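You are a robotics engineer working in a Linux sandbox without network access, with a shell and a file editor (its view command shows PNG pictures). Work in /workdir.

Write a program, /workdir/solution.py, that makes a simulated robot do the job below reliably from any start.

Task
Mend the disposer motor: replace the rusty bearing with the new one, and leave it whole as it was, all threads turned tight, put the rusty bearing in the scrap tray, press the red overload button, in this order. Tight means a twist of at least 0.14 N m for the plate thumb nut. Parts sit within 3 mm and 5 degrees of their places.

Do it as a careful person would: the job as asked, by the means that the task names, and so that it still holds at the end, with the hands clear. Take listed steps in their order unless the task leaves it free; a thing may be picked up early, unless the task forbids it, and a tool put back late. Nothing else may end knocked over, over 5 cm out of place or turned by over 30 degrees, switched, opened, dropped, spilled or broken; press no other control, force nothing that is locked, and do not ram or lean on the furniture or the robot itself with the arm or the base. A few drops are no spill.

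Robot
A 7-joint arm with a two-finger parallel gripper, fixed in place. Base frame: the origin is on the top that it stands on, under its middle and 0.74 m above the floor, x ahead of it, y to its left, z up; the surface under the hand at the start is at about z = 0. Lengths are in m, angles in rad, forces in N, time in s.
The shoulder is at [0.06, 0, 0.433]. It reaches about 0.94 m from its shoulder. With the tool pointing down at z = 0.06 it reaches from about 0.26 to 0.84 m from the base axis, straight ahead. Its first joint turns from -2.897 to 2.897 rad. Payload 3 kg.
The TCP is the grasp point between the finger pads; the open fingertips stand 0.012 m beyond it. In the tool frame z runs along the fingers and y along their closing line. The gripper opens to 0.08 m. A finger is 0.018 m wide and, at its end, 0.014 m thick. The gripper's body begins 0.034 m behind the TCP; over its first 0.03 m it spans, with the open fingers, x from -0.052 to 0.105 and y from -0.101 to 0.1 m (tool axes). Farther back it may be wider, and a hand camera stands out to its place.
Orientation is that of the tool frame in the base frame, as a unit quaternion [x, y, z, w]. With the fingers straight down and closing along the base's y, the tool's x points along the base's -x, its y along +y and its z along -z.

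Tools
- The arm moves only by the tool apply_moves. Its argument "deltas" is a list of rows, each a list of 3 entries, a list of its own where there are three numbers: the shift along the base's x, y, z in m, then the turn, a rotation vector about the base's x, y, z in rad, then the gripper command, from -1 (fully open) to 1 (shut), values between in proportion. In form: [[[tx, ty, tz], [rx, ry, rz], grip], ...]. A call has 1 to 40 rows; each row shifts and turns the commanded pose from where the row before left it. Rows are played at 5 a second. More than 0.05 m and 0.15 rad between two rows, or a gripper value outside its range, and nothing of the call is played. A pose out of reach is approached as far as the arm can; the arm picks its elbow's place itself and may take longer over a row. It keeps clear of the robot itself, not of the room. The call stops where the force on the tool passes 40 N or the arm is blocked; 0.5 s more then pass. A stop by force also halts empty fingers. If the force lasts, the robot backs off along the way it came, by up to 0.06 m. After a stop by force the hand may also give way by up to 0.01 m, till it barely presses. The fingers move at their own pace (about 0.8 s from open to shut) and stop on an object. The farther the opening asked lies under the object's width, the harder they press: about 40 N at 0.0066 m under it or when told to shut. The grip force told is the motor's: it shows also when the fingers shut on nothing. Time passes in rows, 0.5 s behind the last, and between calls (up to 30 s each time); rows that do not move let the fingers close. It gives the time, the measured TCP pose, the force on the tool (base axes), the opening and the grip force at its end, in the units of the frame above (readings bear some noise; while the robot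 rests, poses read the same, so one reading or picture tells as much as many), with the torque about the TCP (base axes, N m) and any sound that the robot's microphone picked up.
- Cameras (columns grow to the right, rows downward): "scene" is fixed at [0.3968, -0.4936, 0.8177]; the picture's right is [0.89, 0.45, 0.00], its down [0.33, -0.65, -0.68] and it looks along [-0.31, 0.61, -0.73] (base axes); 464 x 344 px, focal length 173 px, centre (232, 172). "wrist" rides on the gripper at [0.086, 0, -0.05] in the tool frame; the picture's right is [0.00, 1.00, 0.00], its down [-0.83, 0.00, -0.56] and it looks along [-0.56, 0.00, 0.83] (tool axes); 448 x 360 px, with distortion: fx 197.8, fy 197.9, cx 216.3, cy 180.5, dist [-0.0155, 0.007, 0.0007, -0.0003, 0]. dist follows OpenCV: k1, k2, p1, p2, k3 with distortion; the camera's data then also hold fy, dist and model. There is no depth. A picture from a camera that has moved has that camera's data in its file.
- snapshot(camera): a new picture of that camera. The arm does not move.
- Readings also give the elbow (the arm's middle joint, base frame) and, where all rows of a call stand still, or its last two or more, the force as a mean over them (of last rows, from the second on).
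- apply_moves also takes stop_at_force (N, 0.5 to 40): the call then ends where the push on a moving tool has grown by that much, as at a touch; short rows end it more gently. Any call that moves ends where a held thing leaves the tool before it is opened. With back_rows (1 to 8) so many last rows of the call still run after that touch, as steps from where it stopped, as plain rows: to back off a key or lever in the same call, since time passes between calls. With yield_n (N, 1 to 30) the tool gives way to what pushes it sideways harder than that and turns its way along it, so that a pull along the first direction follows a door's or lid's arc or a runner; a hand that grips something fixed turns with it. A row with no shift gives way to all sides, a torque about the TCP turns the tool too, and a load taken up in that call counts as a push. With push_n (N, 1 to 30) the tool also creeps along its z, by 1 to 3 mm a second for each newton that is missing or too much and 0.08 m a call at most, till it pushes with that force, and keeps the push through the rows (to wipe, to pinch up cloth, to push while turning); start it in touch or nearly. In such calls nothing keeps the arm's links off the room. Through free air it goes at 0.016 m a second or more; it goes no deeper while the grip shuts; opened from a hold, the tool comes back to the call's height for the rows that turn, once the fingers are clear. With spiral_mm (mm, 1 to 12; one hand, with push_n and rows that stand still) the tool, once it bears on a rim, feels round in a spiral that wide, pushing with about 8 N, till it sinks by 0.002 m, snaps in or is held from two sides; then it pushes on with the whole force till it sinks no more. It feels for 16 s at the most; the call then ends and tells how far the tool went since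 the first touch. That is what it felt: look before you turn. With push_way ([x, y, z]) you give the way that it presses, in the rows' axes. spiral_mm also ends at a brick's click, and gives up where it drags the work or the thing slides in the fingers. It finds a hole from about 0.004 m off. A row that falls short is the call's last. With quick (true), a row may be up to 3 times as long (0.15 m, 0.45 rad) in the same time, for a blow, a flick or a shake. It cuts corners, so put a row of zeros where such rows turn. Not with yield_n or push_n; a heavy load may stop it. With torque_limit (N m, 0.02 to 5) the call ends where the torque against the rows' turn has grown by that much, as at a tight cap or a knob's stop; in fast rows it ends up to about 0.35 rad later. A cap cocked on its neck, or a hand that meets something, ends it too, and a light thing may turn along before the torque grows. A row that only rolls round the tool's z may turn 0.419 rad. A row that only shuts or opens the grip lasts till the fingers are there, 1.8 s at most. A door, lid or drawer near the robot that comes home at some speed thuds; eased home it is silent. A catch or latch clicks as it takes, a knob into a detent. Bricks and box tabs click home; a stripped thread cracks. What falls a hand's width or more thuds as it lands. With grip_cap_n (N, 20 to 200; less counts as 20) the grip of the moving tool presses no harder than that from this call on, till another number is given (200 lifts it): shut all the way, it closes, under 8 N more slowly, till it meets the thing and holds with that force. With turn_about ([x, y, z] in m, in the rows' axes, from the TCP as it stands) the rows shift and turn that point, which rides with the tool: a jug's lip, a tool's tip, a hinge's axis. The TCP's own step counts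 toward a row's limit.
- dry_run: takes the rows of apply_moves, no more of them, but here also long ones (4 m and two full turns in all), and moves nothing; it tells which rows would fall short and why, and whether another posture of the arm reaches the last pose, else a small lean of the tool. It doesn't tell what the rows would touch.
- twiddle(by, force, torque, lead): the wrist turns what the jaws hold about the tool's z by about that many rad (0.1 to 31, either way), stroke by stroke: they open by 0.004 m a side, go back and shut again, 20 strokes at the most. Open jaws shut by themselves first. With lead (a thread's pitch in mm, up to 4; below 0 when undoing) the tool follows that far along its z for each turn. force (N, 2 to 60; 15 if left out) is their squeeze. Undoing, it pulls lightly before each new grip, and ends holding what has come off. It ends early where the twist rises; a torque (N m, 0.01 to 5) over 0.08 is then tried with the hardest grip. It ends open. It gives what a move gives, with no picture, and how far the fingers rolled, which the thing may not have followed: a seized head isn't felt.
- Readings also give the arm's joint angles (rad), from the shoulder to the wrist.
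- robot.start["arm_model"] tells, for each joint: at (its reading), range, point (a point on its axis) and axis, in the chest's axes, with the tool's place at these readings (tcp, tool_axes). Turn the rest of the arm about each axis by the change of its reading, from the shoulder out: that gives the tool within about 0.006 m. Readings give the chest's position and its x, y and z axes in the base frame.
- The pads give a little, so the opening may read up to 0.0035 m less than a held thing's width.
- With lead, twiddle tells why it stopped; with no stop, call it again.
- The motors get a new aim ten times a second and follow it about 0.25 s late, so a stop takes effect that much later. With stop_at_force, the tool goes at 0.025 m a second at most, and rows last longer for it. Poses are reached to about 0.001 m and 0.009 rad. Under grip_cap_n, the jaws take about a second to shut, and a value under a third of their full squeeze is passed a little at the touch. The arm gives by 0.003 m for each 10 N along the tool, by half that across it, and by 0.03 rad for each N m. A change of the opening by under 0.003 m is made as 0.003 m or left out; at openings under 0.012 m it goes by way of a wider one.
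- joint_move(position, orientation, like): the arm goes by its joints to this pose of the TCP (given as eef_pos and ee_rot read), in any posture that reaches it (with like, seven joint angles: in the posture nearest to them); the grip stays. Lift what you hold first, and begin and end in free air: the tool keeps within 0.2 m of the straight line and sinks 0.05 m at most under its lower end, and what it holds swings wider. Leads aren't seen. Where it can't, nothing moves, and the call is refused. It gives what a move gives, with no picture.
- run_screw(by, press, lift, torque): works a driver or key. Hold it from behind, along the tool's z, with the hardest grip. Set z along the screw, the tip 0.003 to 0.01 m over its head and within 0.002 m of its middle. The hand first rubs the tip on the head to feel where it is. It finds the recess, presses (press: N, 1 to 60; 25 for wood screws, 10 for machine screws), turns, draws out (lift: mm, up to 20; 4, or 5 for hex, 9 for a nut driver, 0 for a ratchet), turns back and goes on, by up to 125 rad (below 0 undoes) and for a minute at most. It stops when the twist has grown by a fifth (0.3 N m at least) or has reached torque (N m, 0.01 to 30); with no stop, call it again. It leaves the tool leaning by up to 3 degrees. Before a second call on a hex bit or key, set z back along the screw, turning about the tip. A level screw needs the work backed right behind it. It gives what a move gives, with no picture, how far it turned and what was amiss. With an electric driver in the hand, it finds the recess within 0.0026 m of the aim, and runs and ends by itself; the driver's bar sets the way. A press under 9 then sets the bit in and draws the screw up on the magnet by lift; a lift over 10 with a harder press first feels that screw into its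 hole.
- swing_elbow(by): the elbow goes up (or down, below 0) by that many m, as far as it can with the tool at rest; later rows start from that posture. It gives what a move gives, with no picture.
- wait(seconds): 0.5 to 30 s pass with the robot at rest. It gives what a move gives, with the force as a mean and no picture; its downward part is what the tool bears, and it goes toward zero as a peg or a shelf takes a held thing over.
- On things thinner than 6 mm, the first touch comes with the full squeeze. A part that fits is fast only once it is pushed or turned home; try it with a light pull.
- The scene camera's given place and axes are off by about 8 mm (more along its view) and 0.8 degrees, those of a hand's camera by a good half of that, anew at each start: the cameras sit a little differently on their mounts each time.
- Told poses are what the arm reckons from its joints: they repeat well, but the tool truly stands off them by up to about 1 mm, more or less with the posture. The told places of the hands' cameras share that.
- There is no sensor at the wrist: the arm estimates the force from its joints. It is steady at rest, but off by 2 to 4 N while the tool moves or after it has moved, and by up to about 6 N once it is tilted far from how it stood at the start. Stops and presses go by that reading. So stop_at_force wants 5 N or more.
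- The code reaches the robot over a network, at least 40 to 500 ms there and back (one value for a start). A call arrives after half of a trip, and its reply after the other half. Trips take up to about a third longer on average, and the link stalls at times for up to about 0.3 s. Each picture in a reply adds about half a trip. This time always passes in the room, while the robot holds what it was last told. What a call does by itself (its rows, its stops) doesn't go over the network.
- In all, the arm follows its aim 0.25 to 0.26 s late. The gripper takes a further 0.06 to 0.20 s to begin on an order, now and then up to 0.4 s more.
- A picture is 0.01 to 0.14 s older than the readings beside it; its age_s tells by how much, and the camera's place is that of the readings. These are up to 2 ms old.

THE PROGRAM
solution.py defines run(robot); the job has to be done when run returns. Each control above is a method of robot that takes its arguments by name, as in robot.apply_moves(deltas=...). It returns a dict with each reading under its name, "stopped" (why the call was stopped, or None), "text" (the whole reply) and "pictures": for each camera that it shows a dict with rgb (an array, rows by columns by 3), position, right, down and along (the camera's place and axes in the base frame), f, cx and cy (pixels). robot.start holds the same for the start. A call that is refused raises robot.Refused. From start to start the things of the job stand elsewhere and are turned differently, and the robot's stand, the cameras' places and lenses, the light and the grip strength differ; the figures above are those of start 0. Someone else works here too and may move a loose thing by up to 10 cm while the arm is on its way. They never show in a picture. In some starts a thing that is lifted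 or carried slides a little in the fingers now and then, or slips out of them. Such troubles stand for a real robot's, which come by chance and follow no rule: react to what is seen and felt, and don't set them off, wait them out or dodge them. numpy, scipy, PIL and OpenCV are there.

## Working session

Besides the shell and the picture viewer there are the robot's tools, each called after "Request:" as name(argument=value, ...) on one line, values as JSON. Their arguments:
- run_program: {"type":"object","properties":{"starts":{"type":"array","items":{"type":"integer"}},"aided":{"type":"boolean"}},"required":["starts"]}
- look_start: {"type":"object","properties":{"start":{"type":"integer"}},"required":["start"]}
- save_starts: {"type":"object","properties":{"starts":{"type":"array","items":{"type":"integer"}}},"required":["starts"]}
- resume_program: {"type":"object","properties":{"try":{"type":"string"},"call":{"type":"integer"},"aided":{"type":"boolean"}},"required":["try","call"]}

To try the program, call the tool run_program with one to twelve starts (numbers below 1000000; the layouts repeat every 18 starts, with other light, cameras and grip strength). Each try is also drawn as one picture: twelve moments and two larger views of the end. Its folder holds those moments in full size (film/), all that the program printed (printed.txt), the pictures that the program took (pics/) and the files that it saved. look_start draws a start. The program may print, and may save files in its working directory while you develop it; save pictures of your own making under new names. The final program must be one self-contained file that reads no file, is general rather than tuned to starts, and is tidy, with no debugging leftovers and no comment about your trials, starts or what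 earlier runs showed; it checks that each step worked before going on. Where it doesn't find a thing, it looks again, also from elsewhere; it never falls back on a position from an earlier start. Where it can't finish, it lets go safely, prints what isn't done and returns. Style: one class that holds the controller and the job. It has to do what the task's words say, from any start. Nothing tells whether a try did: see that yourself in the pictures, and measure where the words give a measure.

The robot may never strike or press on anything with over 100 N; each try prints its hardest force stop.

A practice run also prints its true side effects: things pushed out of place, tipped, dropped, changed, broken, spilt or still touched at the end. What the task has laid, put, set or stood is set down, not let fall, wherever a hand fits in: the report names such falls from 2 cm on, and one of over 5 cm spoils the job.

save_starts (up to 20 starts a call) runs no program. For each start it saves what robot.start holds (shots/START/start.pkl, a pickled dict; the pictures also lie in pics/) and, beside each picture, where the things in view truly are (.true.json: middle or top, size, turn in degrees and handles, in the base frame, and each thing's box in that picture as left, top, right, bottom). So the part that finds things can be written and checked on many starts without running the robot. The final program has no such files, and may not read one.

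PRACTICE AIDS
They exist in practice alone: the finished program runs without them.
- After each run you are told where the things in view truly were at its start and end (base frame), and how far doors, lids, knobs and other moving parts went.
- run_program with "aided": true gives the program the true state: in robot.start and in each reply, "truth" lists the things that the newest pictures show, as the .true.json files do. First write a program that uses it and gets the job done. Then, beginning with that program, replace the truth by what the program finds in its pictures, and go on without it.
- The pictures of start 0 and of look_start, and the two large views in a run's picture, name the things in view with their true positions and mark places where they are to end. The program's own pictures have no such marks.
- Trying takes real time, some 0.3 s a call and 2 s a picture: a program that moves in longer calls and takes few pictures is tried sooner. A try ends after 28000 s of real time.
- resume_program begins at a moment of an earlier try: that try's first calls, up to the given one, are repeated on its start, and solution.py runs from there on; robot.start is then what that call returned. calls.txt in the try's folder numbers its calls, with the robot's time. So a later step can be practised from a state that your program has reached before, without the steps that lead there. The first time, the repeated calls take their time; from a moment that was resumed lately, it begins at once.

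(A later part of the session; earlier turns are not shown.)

```bash
cd /workdir && cp solution_v57.py solution.py && for r in runs/061_start*; do echo == $r; n=$(grep -an "> take_off plate" $r/log.txt | head -1 | cut -d: -f1); tail -n +$n $r/log.txt | grep -av " dry \| snap \|sightings" | cut -c1-330 | head -64; done
```

```text
== runs/061_start157
> take_off plate
 #177 apply t=331 n=3  p=[0.4064 -0.0627 0.2150] f=[1.3,-1.3,-0.4] tz=-0.10 gap=0.0588 j=[-1.0,-0.1,0.9,2.9,0.3,0.4,-1.1]
 #178 apply t=333 n=7  p=[0.4066 0.1456 0.2154] f=[-1.3,-2.0,-0.9] tz=-0.12 gap=0.0588 j=[-0.9,-0.1,1.4,2.8,0.3,0.4,0.1]
 fit (view179) d= [0.4, 0.1, -0.1, -1.2, 0.0, 0.0] 0.74
 #180 apply t=335 n=2  p=[0.4065 0.1456 0.1879] f=[-1.5,-0.6,0.7] tz=-0.12 gap=0.0588 j=[-1.6,-0.2,2.1,2.8,0.5,0.3,0.0]
 #181 apply t=336 n=2  p=[0.4074 0.1448 0.1880] f=[-1.5,-0.3,0.9] tz=0.02 gap=0.0588 j=[-1.6,-0.2,2.1,2.8,0.5,0.3,0.0]
 #182 apply t=337 n=2  p=[0.4075 0.1448 0.1880] f=[-1.7,-0.8,0.6] tz=-0.04 gap=0.0588 j=[-1.6,-0.2,2.1,2.8,0.5,0.3,0.0]
 #183 apply t=338 n=2  p=[0.4068 0.1454 0.1881] f=[0.7,-1.0,-0.8] tz=-0.09 gap=0.0588 j=[-1.6,-0.2,2.1,2.8,0.5,0.3,0.0]
 #184 apply t=340 n=8 {'stop_at_force': 8} p=[0.4072 0.1459 0.1676] f=[0.3,-0.5,0.8] tz=-0.08 gap=0.0588 j=[-1.8,-0.3,2.3,2.7,0.7,0.3,-0.2]
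 #185 apply t=341 n=2  p=[0.4074 0.1450 0.1674] f=[0.7,0.6,-0.5] tz=-0.10 gap=0.0588 j=[-1.8,-0.3,2.3,2.7,0.7,0.3,-0.2]
 #186 apply t=342 n=4  p=[0.4076 0.1446 0.1673] f=[0.1,0.3,0.0] tz=-0.24 gap=0.0437 j=[-1.7,-0.3,2.3,2.7,0.7,0.3,-0.1]
 #187 apply t=344 n=6 {'stop_at_force': 20} p=[0.4070 0.1451 0.1906] f=[-0.5,-0.8,-5.1] tz=-0.09 gap=0.0437 j=[-1.5,-0.2,2.0,2.8,0.5,0.3,0.0]
 #188 apply t=345 n=2  p=[0.4071 0.1446 0.2154] f=[-0.1,0.3,-6.6] tz=-0.11 gap=0.0437 j=[-1.5,0.1,1.8,2.8,-0.2,0.4,0.5]
 > set_down
  #190 apply t=348 n=11  p=[0.5905 0.0087 0.2152] f=[0.1,-0.8,-5.7] tz=-0.05 gap=0.0437 j=[-1.0,0.5,0.9,2.2,-0.7,0.7,-0.4]
  #192 apply t=351 n=9  p=[0.5911 0.0086 0.0576] f=[-0.8,-0.5,-3.8] tz=0.01 gap=0.0437 j=[-0.7,0.9,0.6,2.1,-1.1,0.5,-0.2]
  < go_down [0.5916 0.0090 0.0173 0.9000 0.0000]
  fit (view193) d= [0.6, -0.2, -0.0, 3.0, -2.0, -0.2] 0.58
  < check_hold True [-0.1  0.1 17.3] [ 0.003 -0.003]
  #194 apply t=352 n=2  p=[0.5908 0.0093 0.0378] f=[-1.0,-0.2,-5.3] tz=0.05 gap=0.0437 j=[-0.6,0.9,0.5,2.1,-1.1,0.5,-0.1]
  #195 apply t=354 n=11 {'stop_at_force': 7} p=[0.5906 0.0090 0.0174] f=[-0.6,-1.7,-3.7] tz=-0.04 gap=0.0437 j=[-0.6,1.0,0.5,2.0,-1.1,0.5,-0.1] stopped in row 9: the force on the tool changed by as much as was asked; the commanded pose now lies on the row's line, as far along as the tool got
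  #196 apply t=356 n=3  p=[0.5906 0.0090 0.0173] f=[-0.3,-1.3,-1.1] tz=-0.08 gap=0.0588 j=[-0.6,1.0,0.5,2.0,-1.1,0.5,-0.1]
  #197 apply t=358 n=8  p=[0.5918 0.0095 0.2149] f=[-1.1,-1.0,-1.1] tz=-0.07 gap=0.0588 j=[-0.9,0.5,0.9,2.2,-0.7,0.7,-0.4]
STEP take off the plate None
mount [0.0008 -0.0020 0.0004 -0.0045 0.0036 -0.0074]
== runs/061_start169
> take_off plate
 #214 apply t=426 n=3  p=[0.4252 -0.0854 0.2150] f=[1.6,-1.2,0.1] tz=-0.23 gap=0.0589 j=[-0.9,-0.0,0.7,2.8,0.1,0.4,-0.9]
 #215 apply t=428 n=7  p=[0.5061 0.1148 0.2158] f=[-0.1,0.5,2.0] tz=-0.21 gap=0.0589 j=[-0.5,0.2,0.7,2.5,-0.3,0.5,0.6]
 fit (view216) d= [0.3, -0.1, -0.0, -4.9, 0.0, 0.0] 0.77
 #217 apply t=430 n=2  p=[0.5057 0.1142 0.1876] f=[1.0,-0.3,1.7] tz=-0.17 gap=0.0589 j=[-0.4,0.3,0.6,2.5,-0.4,0.4,0.6]
 #218 apply t=432 n=8 {'stop_at_force': 8} p=[0.5056 0.1146 0.1682] f=[-0.5,-0.6,0.1] tz=-0.12 gap=0.0589 j=[-0.4,0.4,0.5,2.5,-0.5,0.4,0.7]
 #219 apply t=434 n=4  p=[0.5056 0.1147 0.1682] f=[0.1,-0.4,3.7] tz=-0.02 gap=0.0437 j=[-0.4,0.4,0.5,2.5,-0.5,0.4,0.7]
 #220 apply t=436 n=6 {'stop_at_force': 20} p=[0.5061 0.1143 0.1900] f=[0.3,0.0,-3.8] tz=-0.11 gap=0.0435 j=[-0.4,0.3,0.6,2.5,-0.4,0.4,0.6]
 #221 apply t=437 n=2  p=[0.5058 0.1145 0.2152] f=[1.5,-1.3,-2.9] tz=-0.16 gap=0.0435 j=[-0.5,0.2,0.7,2.5,-0.3,0.5,0.5]
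 > set_down
  #223 apply t=440 n=10  p=[0.5534 -0.0938 0.2154] f=[1.9,-1.2,-2.7] tz=-0.16 gap=0.0435 j=[-0.9,0.3,0.7,2.4,-0.4,0.5,-0.7]
  #225 apply t=443 n=9  p=[0.5533 -0.0933 0.0584] f=[-0.3,-1.3,-2.9] tz=-0.21 gap=0.0435 j=[-0.6,0.7,0.3,2.2,-0.8,0.3,-0.4]
  < go_down [0.5532 -0.0934 0.0182 0.8000 -0.0000]
  fit (view226) d= [-0.3, -0.3, -0.1, -0.3, -0.8, 2.2] 0.58
  < check_hold True [ 0.4 -0.3 18.3] [-0.002 -0.003]
  #227 apply t=444 n=2  p=[0.5538 -0.0930 0.0380] f=[0.5,-0.7,-3.9] tz=-0.03 gap=0.0435 j=[-0.6,0.8,0.3,2.2,-0.8,0.3,-0.4]
  #228 apply t=447 n=11 {'stop_at_force': 7} p=[0.5543 -0.0929 0.0184] f=[0.9,-0.8,-2.3] tz=-0.16 gap=0.0435 j=[-0.6,0.8,0.2,2.2,-0.8,0.2,-0.4] stopped in row 10: the force on the tool changed by as much as was asked; the commanded pose now lies on the row's line, as far along as the tool got
  #229 apply t=449 n=3  p=[0.5542 -0.0930 0.0184] f=[1.1,-0.2,1.1] tz=-0.21 gap=0.0587 j=[-0.6,0.8,0.2,2.2,-0.8,0.2,-0.4]
  #230 apply t=451 n=8  p=[0.5525 -0.0935 0.2148] f=[1.0,-0.2,0.8] tz=-0.17 gap=0.0587 j=[-0.9,0.3,0.7,2.4,-0.4,0.5,-0.7]
STEP take off the plate None
mount [-0.0008 -0.0012 0.0031 0.0019 0.0016 0.0057]
```

```bash
cd /workdir && cmp solution.py solution_v57.py && echo same && python -c "import ast;t=ast.parse(open('solution.py').read());print([ (type(n).__name__, getattr(n,'name','')) for n in t.body if isinstance(n,(ast.ClassDef,ast.FunctionDef))])" && wc -l solution.py && grep -nE "open\(|truth|imwrite|pickle|np\.save|np\.load" solution.py | head
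```

```text
same
[('ClassDef', 'MotorMender'), ('FunctionDef', 'run')]
1841 solution.py
```

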